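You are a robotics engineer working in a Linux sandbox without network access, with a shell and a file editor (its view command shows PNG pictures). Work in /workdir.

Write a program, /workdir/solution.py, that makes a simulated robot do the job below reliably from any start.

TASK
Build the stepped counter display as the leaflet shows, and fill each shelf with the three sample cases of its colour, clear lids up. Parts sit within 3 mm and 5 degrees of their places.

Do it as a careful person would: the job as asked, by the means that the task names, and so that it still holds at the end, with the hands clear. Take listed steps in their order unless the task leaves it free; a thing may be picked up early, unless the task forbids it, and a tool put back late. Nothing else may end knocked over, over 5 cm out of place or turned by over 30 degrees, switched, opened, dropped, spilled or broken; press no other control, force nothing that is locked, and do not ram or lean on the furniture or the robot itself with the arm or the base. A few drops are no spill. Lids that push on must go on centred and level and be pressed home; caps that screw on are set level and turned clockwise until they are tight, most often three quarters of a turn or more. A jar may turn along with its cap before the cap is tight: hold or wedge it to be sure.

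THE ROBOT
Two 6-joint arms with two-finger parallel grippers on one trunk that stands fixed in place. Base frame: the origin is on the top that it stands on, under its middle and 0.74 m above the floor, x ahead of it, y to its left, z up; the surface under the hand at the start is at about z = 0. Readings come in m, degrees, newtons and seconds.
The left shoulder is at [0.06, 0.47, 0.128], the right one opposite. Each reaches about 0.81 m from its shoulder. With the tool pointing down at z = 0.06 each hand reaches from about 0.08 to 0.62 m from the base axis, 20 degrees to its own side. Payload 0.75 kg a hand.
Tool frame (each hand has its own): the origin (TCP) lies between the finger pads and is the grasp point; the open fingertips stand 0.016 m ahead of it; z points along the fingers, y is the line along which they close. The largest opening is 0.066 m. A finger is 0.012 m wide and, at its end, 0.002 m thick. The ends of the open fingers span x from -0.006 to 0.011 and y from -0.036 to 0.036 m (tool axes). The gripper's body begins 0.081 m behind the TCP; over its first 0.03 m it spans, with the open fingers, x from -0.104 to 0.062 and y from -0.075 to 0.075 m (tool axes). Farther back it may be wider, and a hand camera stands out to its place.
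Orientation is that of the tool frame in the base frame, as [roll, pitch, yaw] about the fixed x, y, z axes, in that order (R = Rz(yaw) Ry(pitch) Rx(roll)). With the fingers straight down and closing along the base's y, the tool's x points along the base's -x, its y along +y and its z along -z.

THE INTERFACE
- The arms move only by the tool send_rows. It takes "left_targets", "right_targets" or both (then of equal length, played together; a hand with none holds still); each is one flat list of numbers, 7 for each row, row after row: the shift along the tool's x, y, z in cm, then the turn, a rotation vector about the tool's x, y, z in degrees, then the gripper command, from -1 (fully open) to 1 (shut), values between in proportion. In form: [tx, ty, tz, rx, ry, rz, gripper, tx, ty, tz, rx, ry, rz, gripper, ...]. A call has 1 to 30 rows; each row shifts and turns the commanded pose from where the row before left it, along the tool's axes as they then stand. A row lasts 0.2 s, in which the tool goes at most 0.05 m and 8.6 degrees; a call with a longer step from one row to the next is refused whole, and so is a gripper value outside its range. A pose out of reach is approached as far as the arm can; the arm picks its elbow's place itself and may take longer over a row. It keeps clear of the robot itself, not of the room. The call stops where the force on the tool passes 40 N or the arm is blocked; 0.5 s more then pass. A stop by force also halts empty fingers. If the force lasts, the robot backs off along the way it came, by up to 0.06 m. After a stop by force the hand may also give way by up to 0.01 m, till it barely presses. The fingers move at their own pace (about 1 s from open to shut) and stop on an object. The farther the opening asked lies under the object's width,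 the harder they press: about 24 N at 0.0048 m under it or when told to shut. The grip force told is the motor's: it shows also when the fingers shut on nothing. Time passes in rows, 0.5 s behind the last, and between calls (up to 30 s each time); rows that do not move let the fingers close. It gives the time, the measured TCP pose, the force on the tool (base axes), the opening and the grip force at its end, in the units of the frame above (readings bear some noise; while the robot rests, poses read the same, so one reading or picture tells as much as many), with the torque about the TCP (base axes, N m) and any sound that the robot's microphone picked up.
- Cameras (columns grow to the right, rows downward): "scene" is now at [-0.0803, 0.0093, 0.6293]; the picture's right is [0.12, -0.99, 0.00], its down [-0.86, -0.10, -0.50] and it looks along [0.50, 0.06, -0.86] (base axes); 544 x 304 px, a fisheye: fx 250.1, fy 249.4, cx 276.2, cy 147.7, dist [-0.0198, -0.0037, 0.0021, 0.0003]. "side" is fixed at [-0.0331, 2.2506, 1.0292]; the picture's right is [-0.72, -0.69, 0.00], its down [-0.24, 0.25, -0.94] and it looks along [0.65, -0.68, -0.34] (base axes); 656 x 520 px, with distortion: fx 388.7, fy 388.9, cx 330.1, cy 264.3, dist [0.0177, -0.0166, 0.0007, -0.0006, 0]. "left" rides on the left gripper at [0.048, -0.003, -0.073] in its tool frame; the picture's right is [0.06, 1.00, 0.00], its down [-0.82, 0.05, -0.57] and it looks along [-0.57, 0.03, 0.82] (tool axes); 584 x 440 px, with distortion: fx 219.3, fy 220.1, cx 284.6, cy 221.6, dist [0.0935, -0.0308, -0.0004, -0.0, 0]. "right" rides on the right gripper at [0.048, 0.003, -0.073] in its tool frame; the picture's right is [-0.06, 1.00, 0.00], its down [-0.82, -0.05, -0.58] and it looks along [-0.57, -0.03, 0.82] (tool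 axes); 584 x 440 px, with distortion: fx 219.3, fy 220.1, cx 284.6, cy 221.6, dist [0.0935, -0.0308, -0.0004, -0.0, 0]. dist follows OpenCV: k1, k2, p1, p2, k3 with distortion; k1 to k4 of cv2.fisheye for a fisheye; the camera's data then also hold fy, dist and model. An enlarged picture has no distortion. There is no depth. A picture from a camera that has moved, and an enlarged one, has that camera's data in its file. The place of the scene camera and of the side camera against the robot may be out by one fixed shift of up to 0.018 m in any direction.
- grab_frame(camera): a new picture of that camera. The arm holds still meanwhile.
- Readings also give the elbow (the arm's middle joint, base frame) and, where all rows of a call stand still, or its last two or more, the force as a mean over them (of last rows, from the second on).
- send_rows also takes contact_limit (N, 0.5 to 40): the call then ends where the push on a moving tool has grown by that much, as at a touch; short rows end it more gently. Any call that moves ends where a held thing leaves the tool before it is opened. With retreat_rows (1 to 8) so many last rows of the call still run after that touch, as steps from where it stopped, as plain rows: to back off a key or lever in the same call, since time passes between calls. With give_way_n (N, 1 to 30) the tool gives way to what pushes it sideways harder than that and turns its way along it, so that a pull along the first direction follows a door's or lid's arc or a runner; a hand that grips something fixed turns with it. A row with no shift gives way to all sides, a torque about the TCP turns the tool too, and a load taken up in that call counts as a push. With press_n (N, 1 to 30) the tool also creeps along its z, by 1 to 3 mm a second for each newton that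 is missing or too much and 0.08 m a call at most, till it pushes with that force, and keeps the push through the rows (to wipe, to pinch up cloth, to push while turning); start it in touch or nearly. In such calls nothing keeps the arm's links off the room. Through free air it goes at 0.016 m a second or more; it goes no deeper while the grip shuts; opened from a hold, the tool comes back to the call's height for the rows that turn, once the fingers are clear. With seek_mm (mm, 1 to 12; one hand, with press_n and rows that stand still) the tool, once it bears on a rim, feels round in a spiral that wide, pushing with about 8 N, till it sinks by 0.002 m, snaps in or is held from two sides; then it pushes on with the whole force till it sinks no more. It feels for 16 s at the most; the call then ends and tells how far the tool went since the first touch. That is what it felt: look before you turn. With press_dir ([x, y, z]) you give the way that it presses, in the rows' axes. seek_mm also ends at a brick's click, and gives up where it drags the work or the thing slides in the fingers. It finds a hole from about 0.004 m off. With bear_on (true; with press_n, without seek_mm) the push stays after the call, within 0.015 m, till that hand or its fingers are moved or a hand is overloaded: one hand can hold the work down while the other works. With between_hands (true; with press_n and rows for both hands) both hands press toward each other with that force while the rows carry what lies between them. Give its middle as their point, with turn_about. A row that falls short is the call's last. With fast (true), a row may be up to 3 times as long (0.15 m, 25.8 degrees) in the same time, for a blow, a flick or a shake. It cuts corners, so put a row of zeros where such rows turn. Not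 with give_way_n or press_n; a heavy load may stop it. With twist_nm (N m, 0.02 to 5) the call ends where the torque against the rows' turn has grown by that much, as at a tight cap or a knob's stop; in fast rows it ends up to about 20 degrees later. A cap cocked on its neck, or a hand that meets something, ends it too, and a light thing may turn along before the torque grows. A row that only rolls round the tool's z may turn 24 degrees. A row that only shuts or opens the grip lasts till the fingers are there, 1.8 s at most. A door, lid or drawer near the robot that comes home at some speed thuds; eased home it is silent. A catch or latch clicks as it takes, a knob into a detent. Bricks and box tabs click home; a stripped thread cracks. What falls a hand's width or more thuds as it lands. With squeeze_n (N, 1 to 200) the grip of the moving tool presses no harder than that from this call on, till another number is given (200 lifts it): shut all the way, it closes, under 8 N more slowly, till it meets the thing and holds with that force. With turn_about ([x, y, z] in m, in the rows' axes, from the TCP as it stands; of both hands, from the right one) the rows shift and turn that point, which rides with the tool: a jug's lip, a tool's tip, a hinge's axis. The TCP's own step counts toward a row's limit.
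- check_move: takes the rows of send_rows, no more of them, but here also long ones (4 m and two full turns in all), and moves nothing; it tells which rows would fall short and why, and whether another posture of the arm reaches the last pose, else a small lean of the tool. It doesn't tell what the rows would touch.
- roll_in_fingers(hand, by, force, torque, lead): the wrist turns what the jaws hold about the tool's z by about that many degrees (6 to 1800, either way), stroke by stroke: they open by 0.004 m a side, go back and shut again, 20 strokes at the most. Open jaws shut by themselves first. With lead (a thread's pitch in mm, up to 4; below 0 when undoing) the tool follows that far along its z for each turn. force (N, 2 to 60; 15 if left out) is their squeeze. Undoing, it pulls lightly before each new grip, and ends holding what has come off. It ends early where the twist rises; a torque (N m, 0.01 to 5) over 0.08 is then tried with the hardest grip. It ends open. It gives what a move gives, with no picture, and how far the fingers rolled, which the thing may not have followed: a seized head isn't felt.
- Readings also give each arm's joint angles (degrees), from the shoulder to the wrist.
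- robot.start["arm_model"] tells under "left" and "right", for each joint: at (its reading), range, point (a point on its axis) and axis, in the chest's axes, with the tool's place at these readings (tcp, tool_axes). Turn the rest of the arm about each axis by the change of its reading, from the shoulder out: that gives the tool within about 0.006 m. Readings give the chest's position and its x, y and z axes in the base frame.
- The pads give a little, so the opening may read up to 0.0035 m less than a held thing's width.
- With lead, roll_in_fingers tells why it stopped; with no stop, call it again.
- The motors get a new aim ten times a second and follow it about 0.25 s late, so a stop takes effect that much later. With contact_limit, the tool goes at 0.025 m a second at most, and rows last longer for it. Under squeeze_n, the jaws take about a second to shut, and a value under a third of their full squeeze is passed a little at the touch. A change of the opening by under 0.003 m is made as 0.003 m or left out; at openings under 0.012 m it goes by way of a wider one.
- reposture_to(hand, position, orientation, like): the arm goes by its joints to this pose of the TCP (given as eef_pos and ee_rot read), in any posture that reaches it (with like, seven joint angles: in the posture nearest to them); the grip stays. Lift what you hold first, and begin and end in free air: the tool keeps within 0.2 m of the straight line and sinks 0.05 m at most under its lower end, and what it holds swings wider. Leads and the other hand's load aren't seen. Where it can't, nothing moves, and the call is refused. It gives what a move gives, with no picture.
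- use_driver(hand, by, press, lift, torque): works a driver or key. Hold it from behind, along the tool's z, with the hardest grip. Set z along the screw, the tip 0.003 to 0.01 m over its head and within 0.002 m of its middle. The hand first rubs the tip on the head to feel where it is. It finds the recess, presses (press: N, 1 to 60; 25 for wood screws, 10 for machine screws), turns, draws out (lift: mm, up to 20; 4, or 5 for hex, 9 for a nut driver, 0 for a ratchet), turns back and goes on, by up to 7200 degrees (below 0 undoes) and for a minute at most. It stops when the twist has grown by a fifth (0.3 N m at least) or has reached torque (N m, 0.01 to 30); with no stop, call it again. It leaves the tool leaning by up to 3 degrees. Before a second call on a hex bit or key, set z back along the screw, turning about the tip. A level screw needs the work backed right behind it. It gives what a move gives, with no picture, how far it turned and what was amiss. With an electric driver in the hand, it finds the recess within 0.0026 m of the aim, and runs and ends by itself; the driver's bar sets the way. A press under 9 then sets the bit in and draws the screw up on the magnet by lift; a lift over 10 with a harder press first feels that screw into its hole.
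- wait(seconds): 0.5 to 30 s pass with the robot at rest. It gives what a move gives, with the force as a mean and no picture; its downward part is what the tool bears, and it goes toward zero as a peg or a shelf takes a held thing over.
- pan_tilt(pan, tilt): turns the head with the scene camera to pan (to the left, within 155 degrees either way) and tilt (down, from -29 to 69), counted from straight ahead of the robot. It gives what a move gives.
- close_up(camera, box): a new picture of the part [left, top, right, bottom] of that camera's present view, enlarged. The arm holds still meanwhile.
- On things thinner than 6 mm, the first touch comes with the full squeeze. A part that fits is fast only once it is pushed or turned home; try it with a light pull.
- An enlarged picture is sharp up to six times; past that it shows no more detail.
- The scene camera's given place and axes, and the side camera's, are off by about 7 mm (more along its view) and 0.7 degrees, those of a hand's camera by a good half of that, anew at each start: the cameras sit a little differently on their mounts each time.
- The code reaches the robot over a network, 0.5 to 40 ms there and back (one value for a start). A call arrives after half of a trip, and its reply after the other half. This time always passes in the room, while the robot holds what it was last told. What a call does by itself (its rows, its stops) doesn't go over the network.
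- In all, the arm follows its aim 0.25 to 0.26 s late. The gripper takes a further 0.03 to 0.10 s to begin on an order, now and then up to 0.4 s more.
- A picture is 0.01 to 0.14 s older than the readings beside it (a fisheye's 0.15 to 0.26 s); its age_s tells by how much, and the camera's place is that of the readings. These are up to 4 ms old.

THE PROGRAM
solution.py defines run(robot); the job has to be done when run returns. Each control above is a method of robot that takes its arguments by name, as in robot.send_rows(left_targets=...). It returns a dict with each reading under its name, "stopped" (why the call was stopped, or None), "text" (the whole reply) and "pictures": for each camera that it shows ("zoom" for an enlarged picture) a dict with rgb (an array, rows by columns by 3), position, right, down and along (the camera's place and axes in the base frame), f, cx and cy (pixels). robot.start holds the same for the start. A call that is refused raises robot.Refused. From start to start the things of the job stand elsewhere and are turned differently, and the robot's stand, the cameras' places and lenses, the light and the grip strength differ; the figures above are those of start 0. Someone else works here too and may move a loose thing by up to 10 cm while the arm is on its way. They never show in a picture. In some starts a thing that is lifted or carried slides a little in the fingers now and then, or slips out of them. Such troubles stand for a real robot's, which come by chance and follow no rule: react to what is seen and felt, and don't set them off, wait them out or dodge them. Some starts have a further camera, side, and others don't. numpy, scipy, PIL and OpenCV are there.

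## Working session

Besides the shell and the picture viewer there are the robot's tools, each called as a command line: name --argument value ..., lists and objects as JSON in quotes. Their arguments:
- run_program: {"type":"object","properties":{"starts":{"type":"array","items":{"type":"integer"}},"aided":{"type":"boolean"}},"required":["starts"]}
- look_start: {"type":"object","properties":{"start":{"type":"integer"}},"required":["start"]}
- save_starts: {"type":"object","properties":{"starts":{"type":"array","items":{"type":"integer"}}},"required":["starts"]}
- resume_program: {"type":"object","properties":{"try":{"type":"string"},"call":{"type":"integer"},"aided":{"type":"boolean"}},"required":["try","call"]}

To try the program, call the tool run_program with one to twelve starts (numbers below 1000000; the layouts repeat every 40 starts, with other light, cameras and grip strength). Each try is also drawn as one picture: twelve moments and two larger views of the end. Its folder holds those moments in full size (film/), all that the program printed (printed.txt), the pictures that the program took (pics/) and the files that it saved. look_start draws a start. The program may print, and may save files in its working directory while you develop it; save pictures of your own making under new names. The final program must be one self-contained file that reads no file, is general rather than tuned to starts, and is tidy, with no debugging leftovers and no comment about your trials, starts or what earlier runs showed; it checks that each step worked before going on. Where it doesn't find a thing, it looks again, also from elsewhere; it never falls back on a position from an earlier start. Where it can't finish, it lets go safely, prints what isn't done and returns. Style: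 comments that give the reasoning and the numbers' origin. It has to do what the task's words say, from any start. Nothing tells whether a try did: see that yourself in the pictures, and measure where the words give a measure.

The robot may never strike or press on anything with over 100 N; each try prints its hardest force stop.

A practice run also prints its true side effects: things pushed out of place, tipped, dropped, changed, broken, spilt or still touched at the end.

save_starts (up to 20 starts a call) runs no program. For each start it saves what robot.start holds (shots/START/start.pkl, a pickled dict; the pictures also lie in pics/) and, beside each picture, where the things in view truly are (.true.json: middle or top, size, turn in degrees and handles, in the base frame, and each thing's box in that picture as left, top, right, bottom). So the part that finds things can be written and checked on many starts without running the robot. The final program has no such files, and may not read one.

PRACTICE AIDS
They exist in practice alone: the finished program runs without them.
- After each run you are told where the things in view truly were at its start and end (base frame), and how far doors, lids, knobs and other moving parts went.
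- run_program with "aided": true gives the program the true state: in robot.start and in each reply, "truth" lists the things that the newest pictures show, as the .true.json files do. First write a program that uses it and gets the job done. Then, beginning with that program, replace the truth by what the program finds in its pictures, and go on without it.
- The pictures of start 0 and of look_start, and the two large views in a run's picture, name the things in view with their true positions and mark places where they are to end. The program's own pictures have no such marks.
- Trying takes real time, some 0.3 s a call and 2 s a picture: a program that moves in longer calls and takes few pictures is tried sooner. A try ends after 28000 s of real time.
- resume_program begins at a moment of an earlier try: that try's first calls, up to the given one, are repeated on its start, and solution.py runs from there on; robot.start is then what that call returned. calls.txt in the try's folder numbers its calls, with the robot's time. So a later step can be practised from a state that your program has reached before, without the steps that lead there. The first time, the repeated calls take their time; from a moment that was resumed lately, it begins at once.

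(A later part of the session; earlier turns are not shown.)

```bash
cd /workdir; ls; ls runs | tail -20; wc -l src/*; ls dev; diff -r /tmp/src_059 src | head -400
```

```text
dev
pics
runs
shots
solution.py
src
start0
058_start84
058_start86
058_start93
059_start120
059_start133
059_start134
060_start20
060_start21
060_start22
060_start23
060_start24
060_start25
060_start26
060_start27
060_start28
060_start29
061_start60
061_start62
061_start66
061_start69
      0 src/__pycache__
     93 src/a_geom.py
     73 src/b_chain.py
    505 src/c_vision.py
    178 src/d_shapes.py
    261 src/e_arm.py
    406 src/f_scene.py
    223 src/g_plan.py
    268 src/h_work.py
     11 src/head.txt
    293 src/i_build.py
   2311 total
__pycache__
build.py
cal.py
calib.py
cams.pkl
drops.py
dv.py
e1.py
e2.py
e3.py
easel.pkl
ed.py
elb.py
ex.py
ex2.py
fake.py
fal.py
fal2.py
harness.py
hs.py
ins.py
kin.py
kin0.py
lg
log.txt
mock.py
mosaic.py
ok.py
ov.py
plot.py
pshapes.py
rect.py
rel.py
sheet.py
sheet2.py
slides.py
slides2.py
slides3.py
slides4.py
slips.py
smk.sh
smoke.py
sv.py
t1.py
t10.py
t10f.py
t11.py
t12.py
t13.py
t14.py
t15.py
t16.py
t17.py
t18.py
t19.py
t2.py
t20.py
t21.py
t22.py
t23.py
t24.py
t25.py
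t26.py
t27.py
t28.py
t29.py
t3.py
t30.py
t31.py
t4.py
t5.pkl
t5.py
t6.py
t7.py
t8.py
t9.py
tile.py
tr
v
whole.py
why.py
world.py
Binary files /tmp/src_059/__pycache__/a_geom.cpython-313.pyc and src/__pycache__/a_geom.cpython-313.pyc differ
Binary files /tmp/src_059/__pycache__/c_vision.cpython-313.pyc and src/__pycache__/c_vision.cpython-313.pyc differ
Binary files /tmp/src_059/__pycache__/e_arm.cpython-313.pyc and src/__pycache__/e_arm.cpython-313.pyc differ
Binary files /tmp/src_059/__pycache__/f_scene.cpython-313.pyc and src/__pycache__/f_scene.cpython-313.pyc differ
Binary files /tmp/src_059/__pycache__/g_plan.cpython-313.pyc and src/__pycache__/g_plan.cpython-313.pyc differ
Binary files /tmp/src_059/__pycache__/h_work.cpython-313.pyc and src/__pycache__/h_work.cpython-313.pyc differ
Binary files /tmp/src_059/__pycache__/i_build.cpython-313.pyc and src/__pycache__/i_build.cpython-313.pyc differ
diff -r /tmp/src_059/c_vision.py src/c_vision.py
84a85,88
>     def turns_by(self, way):
>         """The turns about its three axes that move its corners this far."""
>         return way / norm(np.ptp(self.corners, axis=0) / 2 * (1 - np.eye(3)))
> 
diff -r /tmp/src_059/e_arm.py src/e_arm.py
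185c185
<         rows = []
---
>         rows, places = [], []
192a193
>                 places.append(onward[:3, 3])
198a200,203
>                 if self.held and 'left the tool' in why:
>                     # The arm follows its aim 0.25 s late, so the part fell about a row and a half back along the way.
>                     row = norm(places - self.reading.T[:3, 3]).argmin()
>                     self.held.put(shifted(self.held.T, 0.75 * (places[max(row - 2, 0)] - places[row])), self.pads)
diff -r /tmp/src_059/f_scene.py src/f_scene.py
32a33
>         self.fallen = None  # the part that last left the fingers or the display, where it probably lies
41a43,48
>     def missing(self, part):
>         return len(self.named(part.name, part.colour)) < GRIPPED[part.name]
> 
>     def strays(self):
>         return [part for part in [self.fallen] if part and self.missing(part)]
> 
232a240,244
>     def room_at(self, points):
>         """How far each point is from the table and the things, below 0 inside them."""
>         return np.min([points[:, 2]] + [solid.distance(carry(inv(thing.T), points))
>                                         for thing in self.things for solid in thing.shape.solids], 0)
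> 
235,237c247
<         dots = carry(part.T, part.shape.painted)
<         inside = np.min([solid.distance(carry(inv(thing.T), dots)) for thing in self.things for solid in thing.shape.solids], 0)
<         return np.mean(np.minimum(inside, dots[:, 2]) < 0) < 0.25 and gap(self.resting(part), part.T)[0] < 7
---
>         return np.mean(self.room_at(carry(part.T, part.shape.painted)) < 0) < 0.25 and gap(self.resting(part), part.T)[0] < 7
239,250c249,280
<     def match_fallen(self, part, rest, views):
<         """Fits a part that may have bounced and tipped from its pose at rest, and tells how much of its edge shows."""
<         random = np.random.default_rng(0)
<         sights, blockers = [(view, [part]) for view in views], self.blockers() + [part]
<         # Turns that move its corners by 5 mm.
<         turns = 0.005 / norm(np.ptp(part.shape.corners, axis=0) / 2 * (1 - np.eye(3)))
<         guesses = [rest]
<         for view, wild in product(views, (0.2, 0.5, 1, 1, 1.5)):
<             steps = random.normal(size=(100, 6)) * np.r_[0.015, 0.015, 0.008, turns * (1, 1, 2)] * wild
<             radius = 0.03 * view.f / norm(rest[:3, 3] - view.camera.T[:3, 3])
<             fit = Fit(sights, {part: spread(15, 6)}, blockers)
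<             fit.search(view, [part], radius, [[rest @ from_step(step)] for step in steps], ~view.covered(self.named(part.name)))
---
>     def patch(self, view, part):
>         """The pixels of the largest stray patch of the part's colour; a cheek in front does not cut it in two."""
>         pixel = norm(part.T[:3, 3] - view.camera.T[:3, 3]) / view.f
>         known = [thing for thing in self.things if thing.colour == part.colour or thing.name == 'header']
>         mask = view.coloured(part.colour) & ~view.covered(known, grow=int(0.003 / pixel))
>         mask = cv2.morphologyEx(mask.astype(np.uint8), cv2.MORPH_OPEN, np.ones((int(0.003 / pixel) + 1,) * 2))
>         labels = mask * cv2.connectedComponents(cv2.dilate(mask, np.ones((int(0.015 / pixel),) * 2)))[1]
>         areas = np.bincount(labels[labels > 0], minlength=1) * pixel ** 2
>         return (labels == areas.argmax()) & (areas.max() > 0.1 * part.shape.radius ** 2)
> 
>     def sight_fallen(self, part, view):
>         """Moves a fallen part to about where its colour shows, if it does."""
>         patch = self.patch(view, part)
>         if not patch.any():
>             return
>         middle, sides, angle = cv2.minAreaRect(cv2.findNonZero(patch.astype(np.uint8)))
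>         if part.name != 'shelf':
>             ray = np.array([view.on_level(middle, z) for z in np.arange(0.12, -0.004, -0.002)])
>             part.local = flat(*ray[np.argmax(self.room_at(ray) < 0.004)], yaw_of(part.T))
>             part.local = self.resting(part)
>             return
>         # A shelf's length lies in the plane through the eye and the patch's length; it may slope by up to 50 degrees.
>         angle = (angle + 90 * (sides[1] > sides[0])) * DEG
>         ahead = unit(view.rays(middle))
>         across = unit(np.cross(np.cross(ahead, view.rays(middle + np.array([np.cos(angle), np.sin(angle)]))), ahead))
>         lengths = [across * np.cos(a) + ahead * np.sin(a) for a in np.arange(-75, 76, 3) * DEG]
>         frames = [np.c_[unit(np.cross(y, UP)), y, unit(UP - y * y[2])] for y in lengths if abs(y[2]) < np.sin(50 * DEG)]
>         guesses = []
>         for z, roll in product((0.015, 0.06), range(-45, 46, 15)):
>             fit = Fit([(view, [part])], {part: spread(20, 8)}, self.blockers() + [part])
>             starts = [[pose(view.on_level(middle, z), frame @ rot('y', roll))] for frame in frames]
>             fit.search(view, [part], 0.04 * view.f / norm(part.T[:3, 3] - view.camera.T[:3, 3]), starts, patch, keep=3)
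251a282,285
>         self.best_fallen(part, guesses, [view])
> 
>     def best_fallen(self, part, guesses, views):
>         """Refines each guess at a fallen part's pose and keeps the best; tells how much of its edge shows."""
255c289,290
<                 fit = Fit(sights, {part: np.r_[[0.004] * 3, 0.3 * turns]}, blockers).hunt().refine()
---
>                 fit = Fit([(view, [part]) for view in views], {part: np.r_[[0.004] * 3, part.shape.turns_by(0.0015)]},
>                           self.blockers() + [part]).hunt().refine()
257c292
<             results.append((fit.merit(possible), fit.quality() * possible, part.local))
---
>             results.append((fit.merit(0.5 + 0.5 * possible), fit.quality() * possible, part.local))
262a298,308
>     def match_fallen(self, part, rest, views):
>         """Fits a part that may have bounced and tipped from its pose at rest, and tells how much of its edge shows."""
>         random, guesses = np.random.default_rng(0), [rest]
>         for view, wild in product(views, (0.2, 0.5, 1, 1, 1.5)):
>             steps = random.normal(size=(100, 6)) * np.r_[0.015, 0.015, 0.008, part.shape.turns_by(0.005) * (1, 1, 2)] * wild
>             radius = 0.03 * view.f / norm(rest[:3, 3] - view.camera.T[:3, 3])
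>             fit = Fit([(view, [part]) for view in views], {part: spread(15, 6)}, self.blockers() + [part])
>             fit.search(view, [part], radius, [[rest @ from_step(step)] for step in steps], ~view.covered(self.named(part.name)))
>             guesses.append(part.T)
>         return self.best_fallen(part, guesses, views)
> 
266c312
<         if parts:
---
>         if parts and not self.strays():  # a part that is not yet found may hide them
296d341
<         self.check_display()
304a350
>         self.check_display()
diff -r /tmp/src_059/g_plan.py src/g_plan.py
58c58
<         return [thing for thing in self.things if thing.name != 'easel' and thing is not but]
---
>         return [thing for thing in self.things + self.strays() if thing.name != 'easel' and thing is not but]
diff -r /tmp/src_059/i_build.py src/i_build.py
12d11
<         self.fallen = None  # the part that last left the fingers or the display, with its last known pose
106,112c105,117
<         """Looks closely round the place where a missing part was last, as it may lie there tilted or on the display."""
<         part, rest = Body(last.name, last.shape, colour=last.colour), self.resting(last)
<         under = min([self.plinth, self.tray_at(rest[:3, 3])], key=lambda thing: gap(thing.T, rest)[0] * MM - thing.shape.radius)
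<         around = np.concatenate([carry(rest, part.shape.corners) + by for by in product((-0.04, 0.04), (-0.04, 0.04), (0,))])
<         for attempt in self.troubles - 1 + np.arange(3):
<             missing = len(self.named(part.name, part.colour)) < GRIPPED[part.name]
<             arm = missing and self.look_out(carry(rest, part.shape.middle), (0.11, 0.15, 0.19), attempt)
---
>         """Looks closely for a missing part, as it may lie tilted or on the display: where its colour shows, and where it was."""
>         def around(T, by):
>             return np.concatenate([carry(T, last.shape.corners) + shift for shift in product((-by, by), (-by, by), (0,))])
> 
>         last.local = self.resting(last)
>         part = Body(last.name, last.shape, last.T, colour=last.colour)
>         if self.missing(part):
>             self.sight_fallen(part, self.scene_view(around(last.T, 0.09)))
>             log('sighted', show(inv(last.T) @ part.T), show(part.T))
>         if part.name == 'shelf':  # its patch cannot be mistaken, and the hands have to keep off it
>             last.local = part.T
>         for attempt, rest in enumerate((part.T, last.T, part.T), self.troubles - 1):
>             arm = self.missing(part) and self.look_out(carry(rest, part.shape.middle), (0.11, 0.15, 0.19), attempt)
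114a120
>             under = min([self.plinth, self.tray_at(rest[:3, 3])], key=lambda thing: gap(thing.T, rest)[0] * MM - thing.shape.radius)
117c123,124
<                 quality = self.match_fallen(part, rest, [self.hand_view(arm, around), self.scene_view(around)])
---
>                 views = [self.hand_view(arm, around(rest, 0.04)), self.scene_view(around(rest, 0.04))]
>                 quality = self.match_fallen(part, rest, views)
188c195,197
<         if name in ('cheek', 'shelf') and self.stand != (name == 'cheek') and not any(arm.held for arm in self.arms):
---
>         # The plinth is not slid while a part is in a hand or may lie loose on it.
>         busy = any(arm.held for arm in self.arms) or self.strays() or self.stand is not None and any(t.askew for t in self.things)
>         if name in ('cheek', 'shelf') and self.stand != (name == 'cheek') and not busy:
238a248
>         self.check_display()wc: src/__pycache__: Is a directory
```

```bash
cd /workdir; cp /tmp/solution_059.py /workdir/solution_safe_059.txt; cp -r /tmp/src_059 /workdir/dev/src_059; cat src/head.txt; cat src/a_geom.py src/b_chain.py
```

```text
"""Builds the stepped counter display and fills it with the sample cases.

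The order is the leaflet's: two cheeks into the plinth's grooves, the pink, teal and yellow shelves onto their
tabs, three cases into each shelf, the header into the forks. Before the cheeks and again before the shelves the
plinth is slid to where the arms can work on it.

The arms are soft and their readings are off by more than the parts' play. So every thing has a model of its
edges, and before each grasp and each insertion the hand, the held part and the seat are fitted to fresh
pictures. Each part is inspected on its seat before the next is fetched. When a step fails, the hands are taken
away, the table is surveyed anew, and the job goes on from how the things lie then.
"""
from contextlib import suppress
from functools import cached_property
from itertools import combinations, product

import cv2
import numpy as np
from scipy.linalg import block_diag
from scipy.ndimage import gaussian_filter1d
from scipy.spatial import ConvexHull
from scipy.spatial.transform import Rotation

MM = 0.001
DEG = np.pi / 180
UP = np.array([0.0, 0.0, 1.0])


# ------------------------------------------------------------------ poses (4 x 4 matrices, metres)

def pose(at=(0, 0, 0), turn=None):
    T = np.eye(4)
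    T[:3, 3] = at
    if turn is not None:
        T[:3, :3] = turn
    return T


def rot(axis, degrees):
    c, s = np.cos(degrees * DEG), np.sin(degrees * DEG)
    return np.array({'x': [[1, 0, 0], [0, c, -s], [0, s, c]],
                     'y': [[c, 0, s], [0, 1, 0], [-s, 0, c]],
                     'z': [[c, -s, 0], [s, c, 0], [0, 0, 1]]}[axis], float)


def flat(x, y, z, yaw):
    """The pose of a thing that stands level."""
    return pose((x, y, z), rot('z', yaw))


def inv(T):
    return pose(-T[:3, :3].T @ T[:3, 3], T[:3, :3].T)


def carry(T, points):
    return np.asarray(points, float) @ T[:3, :3].T + T[:3, 3]


def from_step(step):
    return pose(step[:3], Rotation.from_rotvec(step[3:]).as_matrix())


def to_step(T):
    return np.r_[T[:3, 3], Rotation.from_matrix(T[:3, :3]).as_rotvec()]


def shifted(T, by):
    return pose(T[:3, 3] + by, T[:3, :3])


def yaw_of(T):
    return np.arctan2(T[1, 0], T[0, 0]) / DEG


def wrap(degrees, period=360):
    return (degrees + period / 2) % period - period / 2


def norm(v):
    return np.linalg.norm(v, axis=-1)


def unit(v):
    v = np.asarray(v, float)
    return v / np.maximum(norm(v), 1e-12)[..., None]


def gap(A, B):
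    """Distance in mm and angle in degrees between two poses."""
    step = to_step(inv(A) @ B)
    return norm(step[:3]) / MM, norm(step[3:]) / DEG


def spread(xyz_mm, turn_degrees):
    """Standard deviations of a pose along and about its own axes."""
    return np.r_[np.broadcast_to(xyz_mm, 3) * MM, np.broadcast_to(turn_degrees, 3) * DEG] + 1e-7


def log(*words):
    with open('log.txt', 'a') as file:
        print(*words, file=file)


def show(T):
    return (to_step(T) / [MM, MM, MM, DEG, DEG, DEG]).round(1).tolist()
from a_geom import *


# ------------------------------------------------------------------ an arm's joints

DOWN = rot('y', 180)  # the tool's axes with the fingers straight down
TIP = np.array([4.5, 0, 16]) * MM  # middle of the fingertips in the tool frame


def grasp(tip, heading, lean):
    """The tool's pose with its fingertips at tip (mm), leaning toward the heading and closing across it.

    With a positive lean the hand's camera hangs under the fingers, with a negative one it stands above them.
    """
    turn = rot('z', heading) @ rot('y', -lean) @ DOWN
    return pose(np.array(tip) * MM - turn @ TIP, turn)


class Chain:
    """Waist, shoulder, elbow, forearm roll, wrist pitch, wrist roll (degrees); lengths from robot.start['arm_model']."""
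    UPPER, FORE, HAND = np.array([0.05955, 0, 0.3]), 0.3, 0.1998
    CRANK = np.arctan2(UPPER[0], UPPER[2]) / DEG  # the elbow's angle when the arm is straight
    RANGE = np.array([[-173, -102, 14, -173, -103, -173], [173, 69, 176, 173, 124, 173]])
    # Where work is planned: inside that range, and away from the straight elbow and wrist, which steer poorly.
    LOW, HIGH = np.array([-120, -90, 25, -150, 12, -172]), np.array([120, 68, 165, 150, 123, 172])

    def __init__(self, side):
        self.shoulder = np.array([0.06, 0.47 * side, 0.128])

    def links(self, q):
        """The poses of the upper arm, the forearm, the wrist and the tool."""
        upper = pose(self.shoulder, rot('z', q[0]) @ rot('y', q[1]))
        fore = upper @ pose(self.UPPER, rot('y', q[2]))
        wrist = fore @ pose((0, 0, self.FORE), rot('z', q[3]) @ rot('y', q[4]))
        return upper, fore, wrist, wrist @ pose((0, 0, self.HAND), rot('z', q[5]))

    def tool(self, q):
        return self.links(q)[3]

    def joints(self, T):
        """The angles that bring the tool to T, or as near as the arm's length lets it."""
        wrist = T[:3, 3] - T[:3, 2] * self.HAND - self.shoulder
        upper = norm(self.UPPER)
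        cosine = np.clip((wrist @ wrist - upper ** 2 - self.FORE ** 2) / (2 * upper * self.FORE), -1, 1)
        bend = np.arccos(cosine)
        slope = np.arctan2(norm(wrist[:2]), wrist[2]) - np.arctan2(self.FORE * np.sin(bend), upper + self.FORE * cosine)
        waist = np.arctan2(wrist[1], wrist[0])
        M = (rot('z', waist / DEG) @ rot('y', (slope + bend) / DEG)).T @ T[:3, :3]
        return np.array([waist, slope - self.CRANK * DEG, bend + self.CRANK * DEG, np.arctan2(M[1, 2], M[0, 2]),
                         np.arccos(np.clip(M[2, 2], -1, 1)), np.arctan2(M[2, 1], -M[2, 0])]) / DEG

    def slack(self, q):
        """How many degrees the nearest joint has left."""
        return min((q - self.LOW).min(), (self.HIGH - q).min())

    def between(self, start, end, step_mm, step_degrees):
        """Postures from start to end, so close that the tool makes no larger steps than these."""
        count = 1
        while True:
            postures = np.linspace(start, end, count + 1)
            poses = [self.tool(q) for q in postures]
            worst = max(max(np.divide(gap(a, b), (step_mm, step_degrees))) for a, b in zip(poses, poses[1:]))
            if worst <= 1:
                return list(postures[1:])
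            count = int(count * worst) + 1

    def raised(self, T, height):
        """T at that height, drawn in toward the shoulder so that the elbow stays bent: a straight arm hangs low."""
        least = np.clip(self.joints(T)[2] - 8, self.LOW[2] + 8, 42)
        T = shifted(T, UP * (height - T[2, 3]))
        while self.joints(T)[2] < least:
            T = shifted(T, unit((self.shoulder - T[:3, 3]) * (1, 1, 0)) * 2 * MM)
        return self.tool(self.joints(T).clip(*self.RANGE))
```

```bash
cd /workdir; cat src/c_vision.py
```

```text
from a_geom import *


# ------------------------------------------------------------------ fitting edge models to pictures

# Range of hue (degrees) and least saturation after white balance. Wood (27 to 39) and yellow (41 to 50) lie close,
# so shapes have to tell them apart; shadows are warm, so these two need more saturation.
HUES = {'wood': (18, 44, 0.26), 'yellow': (38, 62, 0.26), 'pink': (-48, 4, 0.16), 'teal': (148, 196, 0.16),
        'blue': (198, 238, 0.2)}
# Weights on red, green and blue that sum to zero: grey gives 0, the named colour a large value.
TINT = {'wood': np.array([1, 0, -1]), 'pink': np.array([1, -1, 0]),
        'teal': np.array([-1, 0.7, 0.3]), 'yellow': np.array([0.5, 0.5, -1]), 'blue': np.array([-1, 0, 1])}


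def rounded(half_x, half_y, radius=0.0):
    """The corners of a rectangle, counter-clockwise; a rounded corner is drawn as three chords."""
    return np.array([[sx * (half_x - radius) + radius * np.cos(a), sy * (half_y - radius) + radius * np.sin(a)]
                     for k, (sx, sy) in enumerate([(1, 1), (-1, 1), (-1, -1), (1, -1)])
                     for a in ((np.array([0, 30, 60, 90]) + 90 * k) * DEG if radius else [0])])


class Solid:
    """A convex piece: its planes, its corners, and dots along its edges for testing clearance."""

    def __init__(self, corners, clear):
        hull = ConvexHull(corners)
        self.corners, self.clear = corners, clear
        self.planes = np.unique(hull.equations.round(7), axis=0)
        self.middle = corners.mean(0)
        self.radius = norm(corners - self.middle).max()
        on = np.abs(corners @ self.planes[:, :3].T + self.planes[:, 3]) < 1e-6
        self.dots = np.concatenate([np.linspace(corners[i], corners[j], int(norm(corners[i] - corners[j]) / (6 * MM)) + 2)
                                    for i, j in combinations(range(len(corners)), 2) if (on[i] & on[j]).sum() > 1])

    def distance(self, points):
        """From each point to the surface, below 0 inside; near corners it errs on the short side."""
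        return (points @ self.planes[:, :3].T + self.planes[:, 3]).max(1)


class Shape:
    """The edges that a camera can find on a thing, and the convex solids that it is made of. Given in mm.

    An edge may name the side on which the thing's colour shows stronger (a lit top face against a side
    face or the background). That tells apart edges which run close together.
    """

    def __init__(self, turns=1):
        self.edges, self.rich_side = np.zeros((0, 2, 3)), np.zeros((0, 3))
        self.solids = []
        self.alike = [flat(0, 0, 0, 360 * k / turns) for k in range(turns)]  # the turns that change nothing

    def line(self, a, b, rich=(0, 0, 0)):
        self.edges = np.r_[self.edges, np.array([[a, b]], float) * MM]
        self.rich_side = np.r_[self.rich_side, [unit(rich)]]

    def ring(self, half_x, half_y, z, rich=None, radius=0.0, at=(0, 0)):
        """A level rectangle. rich: 'in', 'out' or 'up'."""
        points = np.insert(rounded(half_x, half_y, radius) + at, 2, z, axis=1)
        for a, b in zip(points, np.roll(points, -1, 0)):
            inward = np.cross(UP, b - a)
            self.line(a, b, {'in': inward, 'out': -inward, 'up': UP, None: 0 * UP}[rich])

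    def posts(self, half_x, half_y, low, high):
        for x, y in rounded(half_x, half_y):
            self.line((x, y, low), (x, y, high))

    def box(self, xs, ys, zs):
        self.hull(list(product(xs, ys, zs)))

    def hull(self, corners, clear=False):
        self.solids.append(Solid(np.array(corners, float) * MM, clear))

    @cached_property
    def corners(self):
        return np.concatenate([solid.corners for solid in self.solids])

    @cached_property
    def middle(self):
        return (self.corners.min(0) + self.corners.max(0)) / 2

    @cached_property
    def radius(self):
        return norm(self.corners - self.middle).max()

    def turns_by(self, way):
        """The turns about its three axes that move its corners this far."""
        return way / norm(np.ptp(self.corners, axis=0) / 2 * (1 - np.eye(3)))

    @cached_property
    def painted(self):
        """Dots where the thing has its colour: throughout the solids that are not clear."""
        low, high = self.corners.min(0), self.corners.max(0)
        dots = np.stack(np.meshgrid(*np.linspace(low, high, 23)[1::2].T), -1).reshape(-1, 3)
        return dots[np.min([solid.distance(dots) for solid in self.solids if not solid.clear], 0) < 0]


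class Body:
    """A thing, a hand or a camera: its pose on its parent (None: in the base frame), and its shape."""

    def __init__(self, name, shape=None, local=None, parent=None, colour=None):
        self.name, self.shape, self.parent, self.colour = name, shape, parent, colour
        self.local = np.eye(4) if local is None else local
        self.seat = None  # a part's true place on its parent, once it is fitted

    @property
    def T(self):
        return self.local if self.parent is None else self.parent.T @ self.local

    @property
    def askew(self):
        """Whether it is a part that lies anyhow on another thing: not on a seat, or not yet known to be."""
        return bool(self.colour and self.parent and self.parent.shape) and self.seat is None

    def put(self, T, parent=None):
        self.parent = parent
        self.local = T if parent is None else inv(parent.T) @ T

    def rides_on(self, other):
        return self is other or (self.parent is not None and self.parent.rides_on(other))


def camera_pose(picture):
    axes = Rotation.from_matrix(np.c_[picture['right'], picture['down'], picture['along']])
    return pose(picture['position'], axes.as_matrix())


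def box_around(points, lens, aspect, least):
    """The box in a camera's plain picture that takes in the points (given in the camera's frame)."""
    across = norm(points[:, :2]) + 1e-9
    angle = np.arctan2(across, points[:, 2]).clip(0, 1.1)
    radius = angle if lens.get('model') == 'fisheye' else np.tan(angle)
    radius = radius * (1 + lens['dist'][0] * radius.clip(0, 1) ** 2)
    size = np.array(lens['rgb'].shape[1::-1])
    pixels = (points[:, :2] * (radius / across * lens['f'])[:, None] + (lens['cx'], lens['cy'])).clip(0, size)
    low, high = pixels.min(0), pixels.max(0)
    half = np.minimum(max(*((high - low) / (1, aspect)), least) * np.array([1, aspect]), size) / 2
    middle = ((low + high) / 2).clip(half, size - half)
    return np.r_[middle - half, middle + half].round().astype(int).tolist()


def white_of(pixels):
    """The light's colour from pixels that are mostly table, which is a light grey."""
    brightness = pixels.sum(-1)
    white = np.median(pixels[brightness >= np.percentile(brightness, 60)], 0)
    return white / 150


class View:
    """A picture without distortion, and the camera that took it (x right, y down, z along)."""

    def __init__(self, picture, camera, white=(1, 1, 1)):
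        self.camera = camera
        self.rgb = (picture['rgb'] / np.asarray(white)).astype(np.float32)
        self.f, self.centre = picture['f'], np.array([picture['cx'], picture['cy']])
        self.size = np.array(self.rgb.shape[1::-1])
        # In the logarithm a shadow changes no edge's contrast; the 20 keeps the grain of dark places down.
        self.log = np.log(self.rgb + 20)
        self.blurred = {}

    def project(self, points):
        local = carry(inv(self.camera.T), points)
        return local[..., :2] / np.maximum(local[..., 2:], 1e-4) * self.f + self.centre

    def rays(self, pixels):
        xy = (np.asarray(pixels, float) - self.centre) / self.f
        return np.concatenate([xy, np.ones_like(xy[..., :1])], -1) @ self.camera.T[:3, :3].T

    def sample(self, image, pixels):
        pixels = pixels.astype(np.float32)
        return cv2.remap(image, pixels[..., 0], pixels[..., 1], cv2.INTER_LINEAR, borderMode=cv2.BORDER_REPLICATE)

    def on_level(self, pixel, z):
        """The point at height z that a pixel shows."""
        eye, ray = self.camera.T[:3, 3], self.rays(pixel)
        return eye + ray * (z - eye[2]) / np.minimum(ray[..., 2:], -1e-3)

    def shows(self, points):
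        pixels = self.project(points)
        return ((pixels > 0) & (pixels < self.size)).all()

    @cached_property
    def hsv(self):
        return cv2.split(cv2.cvtColor(cv2.GaussianBlur(self.rgb, (0, 0), 1.0), cv2.COLOR_RGB2HSV))

    def coloured(self, colour):
        """The pixels of that colour."""
        hue, saturation, value = self.hsv
        low, high, least = HUES[colour]
        return ((hue - low) % 360 < high - low) & (saturation * value > least * value + 2) & (value > 20)

    def covered(self, bodies, grow=0):
        """The pixels that the bodies cover."""
        mask = np.zeros(self.rgb.shape[:2], np.uint8)
        for body in bodies:
            for solid in body.shape.solids:
                corners = carry(body.T, solid.corners)
                if carry(inv(self.camera.T), corners)[:, 2].min() > 0.005:
                    cv2.fillConvexPoly(mask, cv2.convexHull(self.project(corners).round().astype(np.int32)), 1)
        return cv2.dilate(mask, np.ones((2 * grow + 1, 2 * grow + 1))) > 0

    @cached_property
    def edge_maps(self):
        """For 12 directions, at half size: how clearly (0 to 1) an edge of that direction passes near each pixel."""
        soft = cv2.GaussianBlur(self.log, (0, 0), 1.3)
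        gx, gy = cv2.Sobel(soft, -1, 1, 0) / 8, cv2.Sobel(soft, -1, 0, 1) / 8
        a, b = (cv2.GaussianBlur(m.sum(2), (0, 0), 1.2) for m in (gx * gx - gy * gy, 2 * gx * gy))
        size, angle = np.hypot(a, b) ** 0.5, np.arctan2(b, a)
        size /= size + 0.02 + cv2.GaussianBlur(size, (0, 0), 6)
        return [cv2.GaussianBlur(np.float32(size * np.exp(8 * (np.cos(angle - k * np.pi / 6) - 1))), (0, 0), 1.5)[::2, ::2]
                for k in range(12)]

    def blurred_maps(self, blur):
        """The edge maps blurred by so many of their pixels, inside a rim of zeros."""
        if blur not in self.blurred:
            self.blurred[blur] = np.array([np.pad(cv2.GaussianBlur(m, (0, 0), blur + 0.1) * (1 + blur / 2), 1)
                                           for m in self.edge_maps])
        return self.blurred[blur]


def hidden(points, camera, bodies):
    """Which of the points one of the bodies hides from the camera; the hand that carries it hides none."""
    blocked, eye = np.zeros(len(points), bool), camera.T[:3, 3]
    reach = norm(points - eye)
    rays = (points - eye) / reach[:, None]
    for body in (body for body in bodies if not camera.rides_on(body)):
        T = body.T
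        solids = [solid for solid in body.shape.solids if not solid.clear]
        middles = carry(T, [solid.middle for solid in solids]) - eye
        along = (rays @ middles.T).clip(0, reach[:, None])
        aside = (middles ** 2).sum(1) - 2 * along * (rays @ middles.T) + along ** 2
        for solid, near in zip(solids, (aside < np.array([solid.radius for solid in solids]) ** 2).T):
            near &= ~blocked
            if near.any():
                normals = solid.planes[:, :3] @ T[:3, :3].T
                # The solids count as 0.15 mm smaller, so that none hides its own edges.
                outside = (points[near] - T[:3, 3]) @ normals.T + solid.planes[:, 3] + 0.15 * MM
                rate = (eye - points[near]) @ normals.T
                cross = -outside / np.where(np.abs(rate) < 1e-9, 1e-9, rate)
                enter = np.where(rate <= -1e-9, cross, 0).max(1).clip(0)
                blocked[near] = enter < np.where(rate > -1e-9, cross, 1).min(1)
    return blocked


def clearance(movers, obstacles, enough):
    """The least distance between two sets of bodies, below 0 where they overlap; at most enough."""
    def placed(bodies):
        solids = [(body.T, solid) for body in bodies for solid in body.shape.solids]
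        return solids, np.reshape([carry(T, s.middle) for T, s in solids], (-1, 3)), np.array([s.radius for _, s in solids])

    (ours, here, size), (theirs, there, bulk) = placed(movers), placed(obstacles)
    apart = norm(here[:, None] - there) - size[:, None] - bulk
    for i, j in np.argwhere(apart < enough):
        (A, a), (B, b) = ours[i], theirs[j]
        across = inv(B) @ A
        if (carry(across, a.corners) @ b.planes[:, :3].T + b.planes[:, 3]).min(0).max() < enough:
            enough = min(enough, b.distance(carry(across, a.dots)).min(), a.distance(carry(inv(across), b.dots)).min())
    return enough


class Pieces:
    """The short pieces of one body's edges that a view should show."""
    LENGTH = 16  # pixels

    def __init__(self, view, body, blockers, border=4):
        self.view, self.body = view, body
        eye = view.camera.T
        ends = carry(body.T, body.shape.edges)
        along = np.linspace(0, 1, 9)[:, None]
        probes = ends[:, None, 0] * (1 - along) + ends[:, None, 1] * along
        depth = carry(inv(eye), probes)[..., 2].clip(0.04).min(1)
        count = np.ceil(norm(ends[:, 1] - ends[:, 0]) * view.f / depth / self.LENGTH).astype(int).clip(1, 60)
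        self.edge = np.repeat(np.arange(len(count)), count)
        self.share = 1 / count[self.edge]
        self.part = (np.arange(len(self.edge)) - (np.cumsum(count) - count)[self.edge] + 0.5) * self.share
        self.place(body.shape.edges)
        points, reach = carry(body.T, self.points), self.half @ body.T[:3, :3].T
        pixels = view.project(points)
        keep = (carry(inv(eye), points)[:, 2] > 0.02) & (pixels > border).all(1) & (pixels < view.size - border).all(1)
        keep &= norm(view.project(points + reach) - pixels) > 1.5
        ends = np.concatenate([(points + side * reach)[keep] for side in (-0.7, 0.7)])
        keep[keep] = ~hidden(ends, view.camera, blockers).reshape(2, -1).any(0)
        self.edge, self.part, self.share = self.edge[keep], self.part[keep], self.share[keep]
        self.place(body.shape.edges)

    def place(self, edges):
        a, b = edges[self.edge, 0], edges[self.edge, 1]
        self.points, self.half = a + (b - a) * self.part[:, None], (b - a) * self.share[:, None] / 2

    def pixels(self):
        return self.view.project(carry(self.body.T, self.points))

    def aim(self):
        self.origin = self.pixels()
        self.reach = self.view.project(carry(self.body.T, self.points + self.half)) - self.origin
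        self.normal = unit(self.reach)[:, ::-1] * [1, -1]
        self.kind = np.round(np.arctan2(*self.normal.T[::-1]) / DEG / 15).astype(int) % 12  # which edge map it is on
        self.length = np.minimum(2 * norm(self.reach) / self.LENGTH, 1)

    def scan(self, width):
        """Finds the steps of colour across each piece, to a fraction of a pixel."""
        self.aim()
        across = np.arange(-width - 4, width + 5)
        line = self.origin[:, None] + self.normal[:, None] * across[:, None]
        profile = np.mean([self.view.sample(self.view.log, line + t * self.reach[:, None])
                           for t in np.linspace(-0.8, 0.8, 9)], 0)
        step = norm(gaussian_filter1d(profile, 1.0, axis=1, order=1))
        before, here, after = step[:, 2:-4], step[:, 3:-3], step[:, 4:-2]
        self.offsets = across[3:-3] + 0.5 * (before - after) / np.minimum(before - 2 * here + after, -1e-9)
        # A crisp edge stands out from its flanks; the soft edge of a shadow does not.
        crisp = here - 0.5 * np.minimum(step[:, :-6], step[:, 6:])
        peak = (here >= before) & (here > after)
        self.clarity = np.where(peak, crisp ** 2 / (crisp ** 2 + 0.014 ** 2), 0)
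        self.offsets = np.where(peak, self.offsets, 1e3)
        if self.body.colour:
            rich = self.body.shape.rich_side[self.edge] * MM
            side = ((self.view.project(carry(self.body.T, self.points + rich)) - self.origin) * self.normal).sum(1)
            rise = gaussian_filter1d(np.exp(profile) @ TINT[self.body.colour], 1.0, axis=1, order=1)[:, 3:-3]
            self.clarity[rise * side[:, None] < -1e-3] *= 0.15

    def match(self, tolerance):
        """For each piece the way to the likeliest step, and how much that counts."""
        miss = self.offsets - ((self.pixels() - self.origin) * self.normal).sum(1)[:, None]
        merit = self.clarity * np.exp(-0.5 * (miss / tolerance) ** 2)
        best = (np.arange(len(miss)), merit.argmax(1))
        return np.where(merit[best] > 1e-4, miss[best], 0), merit[best] * self.length

    def motions(self, free):
        """The pieces in the camera's frame, and how they move there with each free pose: pieces x 3 x (6 a pose)."""
        eye = self.view.camera.T
        points = carry(self.body.T, self.points)
        motions = np.zeros((len(points), 3, 6 * len(free)))
        for k, node in enumerate(free):
            sign = self.body.rides_on(node) - self.view.camera.rides_on(node)
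            if sign:
                shift = sign * eye[:3, :3].T @ node.T[:3, :3]
                motions[..., 6 * k:6 * k + 3] = shift
                motions[..., 6 * k + 3:6 * k + 6] = np.cross(carry(inv(node.T), points)[:, None], shift)
        return carry(inv(eye), points), motions

    def slopes(self, free):
        """How the pieces move in the picture with each free pose."""
        points, motions = self.motions(free)
        x, y, z = points.T
        return np.stack([np.c_[1 / z, 0 * z, -x / z ** 2], np.c_[0 * z, 1 / z, -y / z ** 2]], 1) * self.view.f @ motions

    def scorer(self, free, thinning):
        """A function that tells, for many steps of the free poses at once, about how many pieces would lie on an edge."""
        self.aim()
        view = self.view
        points, motions, kinds, lengths = (column[::thinning] for column in (*self.motions(free), self.kind, self.length))

        def score(steps, blur):
            maps = view.blurred_maps(blur)
            x, y, z = np.moveaxis(np.float32(points[..., None]) + np.float32(motions) @ np.float32(steps.T), 1, 0)
            scale = np.float32(view.f / 2) / np.maximum(z, 0.01)
            u, v = ((a * scale + np.float32(centre / 2 + 1.5)).astype(np.int32).clip(0, size - 1)
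                    for a, centre, size in zip((x, y), view.centre, maps.shape[:0:-1]))
            return 3 * thinning * lengths @ maps[kinds[:, None], v, u]  # the maps are about a third on an edge
        return score


class Fit:
    """Moves the free bodies till the edges of the given ones lie on the edges in the views.

    sights: (view, bodies) pairs. free: {body: spread of its pose as it is believed now}; a spread is six standard
    deviations or a root of their covariance.
    """
    NOISE = 1.0  # pixels; more than the grain gives, as the errors along an edge are not independent

    def __init__(self, sights, free, blockers):
        self.sights, self.free, self.blockers = sights, list(free), blockers
        self.believed = self.state()
        self.weight = np.linalg.inv(block_diag(*(s @ s.T if s.ndim > 1 else np.diag(s ** 2) for s in free.values())))
        self.pieces = []

    def state(self):
        return [node.local for node in self.free]

    def restore(self, state):
        for node, local in zip(self.free, state):
            node.local = local

    def drift(self):
        return np.concatenate([to_step(inv(a) @ b) for a, b in zip(self.believed, self.state())])

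    def cut(self, sights, border=4):
        pieces = [Pieces(view, body, self.blockers, border) for view, bodies in sights for body in bodies
                  if len(body.shape.edges)]
        return [p for p in pieces if len(p.points)]

    def solve(self, rows, misses, weights):
        normal = self.weight.copy()
        pull = -self.weight @ self.drift()
        for row, miss, weight in zip(rows, misses, weights):
            normal += (row.T * weight) @ row
            pull += (row.T * weight) @ miss
        steps = np.linalg.solve(normal, pull).reshape(-1, 6)
        self.restore([local @ from_step(step) for local, step in zip(self.state(), steps)])

    def refine(self, stages=((8, 3.5), (5, 1.8), (3, 1.0)), sights=None):
        for width, tolerance in stages:
            self.pieces = self.cut(sights or self.sights)
            for p in self.pieces:
                p.scan(width)
            rows = [np.einsum('ni,nij->nj', p.normal, p.slopes(self.free)) for p in self.pieces]
            for _ in range(5):
                found = [p.match(tolerance) for p in self.pieces]
                self.solve(rows, [m for m, _ in found], [w / (self.NOISE * tolerance) ** 2 for _, w in found])
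        return self

    def tally(self, *bodies):
        """How much edge (in pieces) was found where it should be, and how much should be there, of these bodies or all."""
        pieces = [p for p in self.pieces if not bodies or p.body in bodies]
        return sum(p.match(1.0)[1].sum() for p in pieces), sum(p.length.sum() for p in pieces)

    def quality(self, *bodies):
        found, expected = self.tally(*bodies)
        return found / (expected + 3)

    def merit(self, factor=1):
        """Edge that shows counts for the present poses; edge that does not, and the way from the belief, against."""
        found, expected = self.tally()
        return factor * (found - 0.2 * expected) - 0.5 * self.drift() @ self.weight @ self.drift()

    def search(self, view, bodies, radius, starts=None, paint=None, judge=lambda: 1, keep=5):
        """For a first guess that is up to radius pixels off: from each start, slides the edges over the
        picture; then refines the best few matches and keeps the one that shows the most edge.

        paint: how well each pixel suits the last of the bodies. judge: a factor on a refined match's merit.
        """
        r = int(radius) // 2
        maps = [np.pad(m, 2 * r + 2) for m in view.edge_maps]
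        if paint is not None:
            paint = np.pad(paint[::2, ::2].astype(np.float32), 2 * r + 2)

        def window(image, pixel):
            u, v = (np.round(pixel.clip(-2 * r, view.size + 2 * r) / 2).astype(int) + r + 2).tolist()
            return image[v:v + 2 * r + 1, u:u + 2 * r + 1]

        guesses = []
        for start in starts or [self.state()]:
            self.restore(start)
            pieces = self.cut([(view, bodies)], border=-r)
            if not pieces:
                continue
            for p in pieces:
                p.aim()
            pixels, kinds, lengths = (np.concatenate([getattr(p, a) for p in pieces]) for a in ('origin', 'kind', 'length'))
            score = sum((window(maps[kind], pixel) - 0.04) * length for pixel, kind, length in zip(pixels, kinds, lengths))
            if paint is not None:
                dots = view.project(carry(bodies[-1].T, bodies[-1].shape.painted))
                score *= 0.1 + np.mean([window(paint, dot) for dot in dots[::len(dots) // 30 + 1]], 0)
            peaks = np.argwhere(score == cv2.dilate(score, np.ones((5, 5))))
            for v, u in peaks[np.argsort(-score[tuple(peaks.T)])[:keep]]:
                guesses.append((score[v, u], start, pieces, pixels + 2 * np.array([u - r, v - r])))
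        results, tried = [(-np.inf, self.believed, self.believed)], []
        for _, start, pieces, target in sorted(guesses, key=lambda guess: -guess[0])[:5 * keep]:
            self.believed = start
            self.restore(start)
            for _ in range(3):
                rows = np.concatenate([p.slopes(self.free) for p in pieces]).reshape(2 * len(target), -1)
                miss = target - np.concatenate([p.pixels() for p in pieces])
                self.solve([rows], [miss.ravel()], [np.full(miss.size, 2.0 / len(target))])
            outline = np.concatenate([view.project(carry(body.T, body.shape.corners)) for body in bodies])
            if any(np.median(norm(outline - other)) < 4 for other in tried):
                continue
            tried.append(outline)
            self.refine(((12, 5.0), (8, 3.0), (4, 1.3)), [(view, bodies)])
            results.append((self.merit(judge()), start, self.state()))
            if len(tried) == keep:
                break
        _, self.believed, best = max(results, key=lambda result: result[0])
        self.restore(best)
        return self

    def hunt(self, keep=8):
        """For a first guess as rough as its spread: scores many random poses on the edge maps, lets the
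        best climb by ever smaller random steps, refines the few highest and keeps the one with the most edge."""
        pieces = self.cut(self.sights, border=-10)
        self.results = []  # DBG
        if not pieces:
            return self
        thinning = sum(len(p.points) for p in pieces) // 400 + 1
        scorers = [p.scorer(self.free, thinning) for p in pieces]
        slopes = np.concatenate([p.slopes(self.free) for p in pieces])
        stiffness = np.einsum('nij,nik->jk', slopes, slopes) / len(slopes)
        random, count = np.random.default_rng(0), len(self.weight)
        steps = np.zeros((1, count))
        # Pixels that a step moves the edges by, blur of the maps, tries from each pose, poses kept.
        for stride, blur, tries, kept in ((999, 3, 16000, 150), (5, 2, 40, 100), (3, 1, 40, 60), (2, 0, 40, 40), (1, 0, 40, 40)):
            scatter = np.linalg.inv(self.weight + stiffness / stride ** 2)
            moves = np.r_[random.multivariate_normal(np.zeros(count), scatter, tries - 1), np.zeros((1, count))]
            tried = (steps[:, None] + moves).reshape(-1, count)
            scores = sum(score(tried, blur) for score in scorers) - 0.3 * (tried @ self.weight * tried).sum(1)
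            best = scores.reshape(-1, tries).argmax(1) + tries * np.arange(len(steps)) if len(steps) > 1 else np.arange(tries)
            steps = tried[best[np.argsort(-scores[best])[:kept]]]
        start, chosen, results = self.state(), [], []
        for step in [np.zeros(count), *steps]:
            if len(chosen) < keep and all((step - other) @ stiffness @ (step - other) > 6 for other in chosen):
                chosen.append(step)
                self.restore([local @ from_step(s) for local, s in zip(start, step.reshape(-1, 6))])
                results.append((self.refine(((6, 2.5), (4, 1.3))).merit(), self.state()))
        self.results = [round(float(results[0][0])), round(float(max(r[0] for r in results)))]  # DBG
        self.restore(max(results, key=lambda result: result[0])[1])
        return self
```

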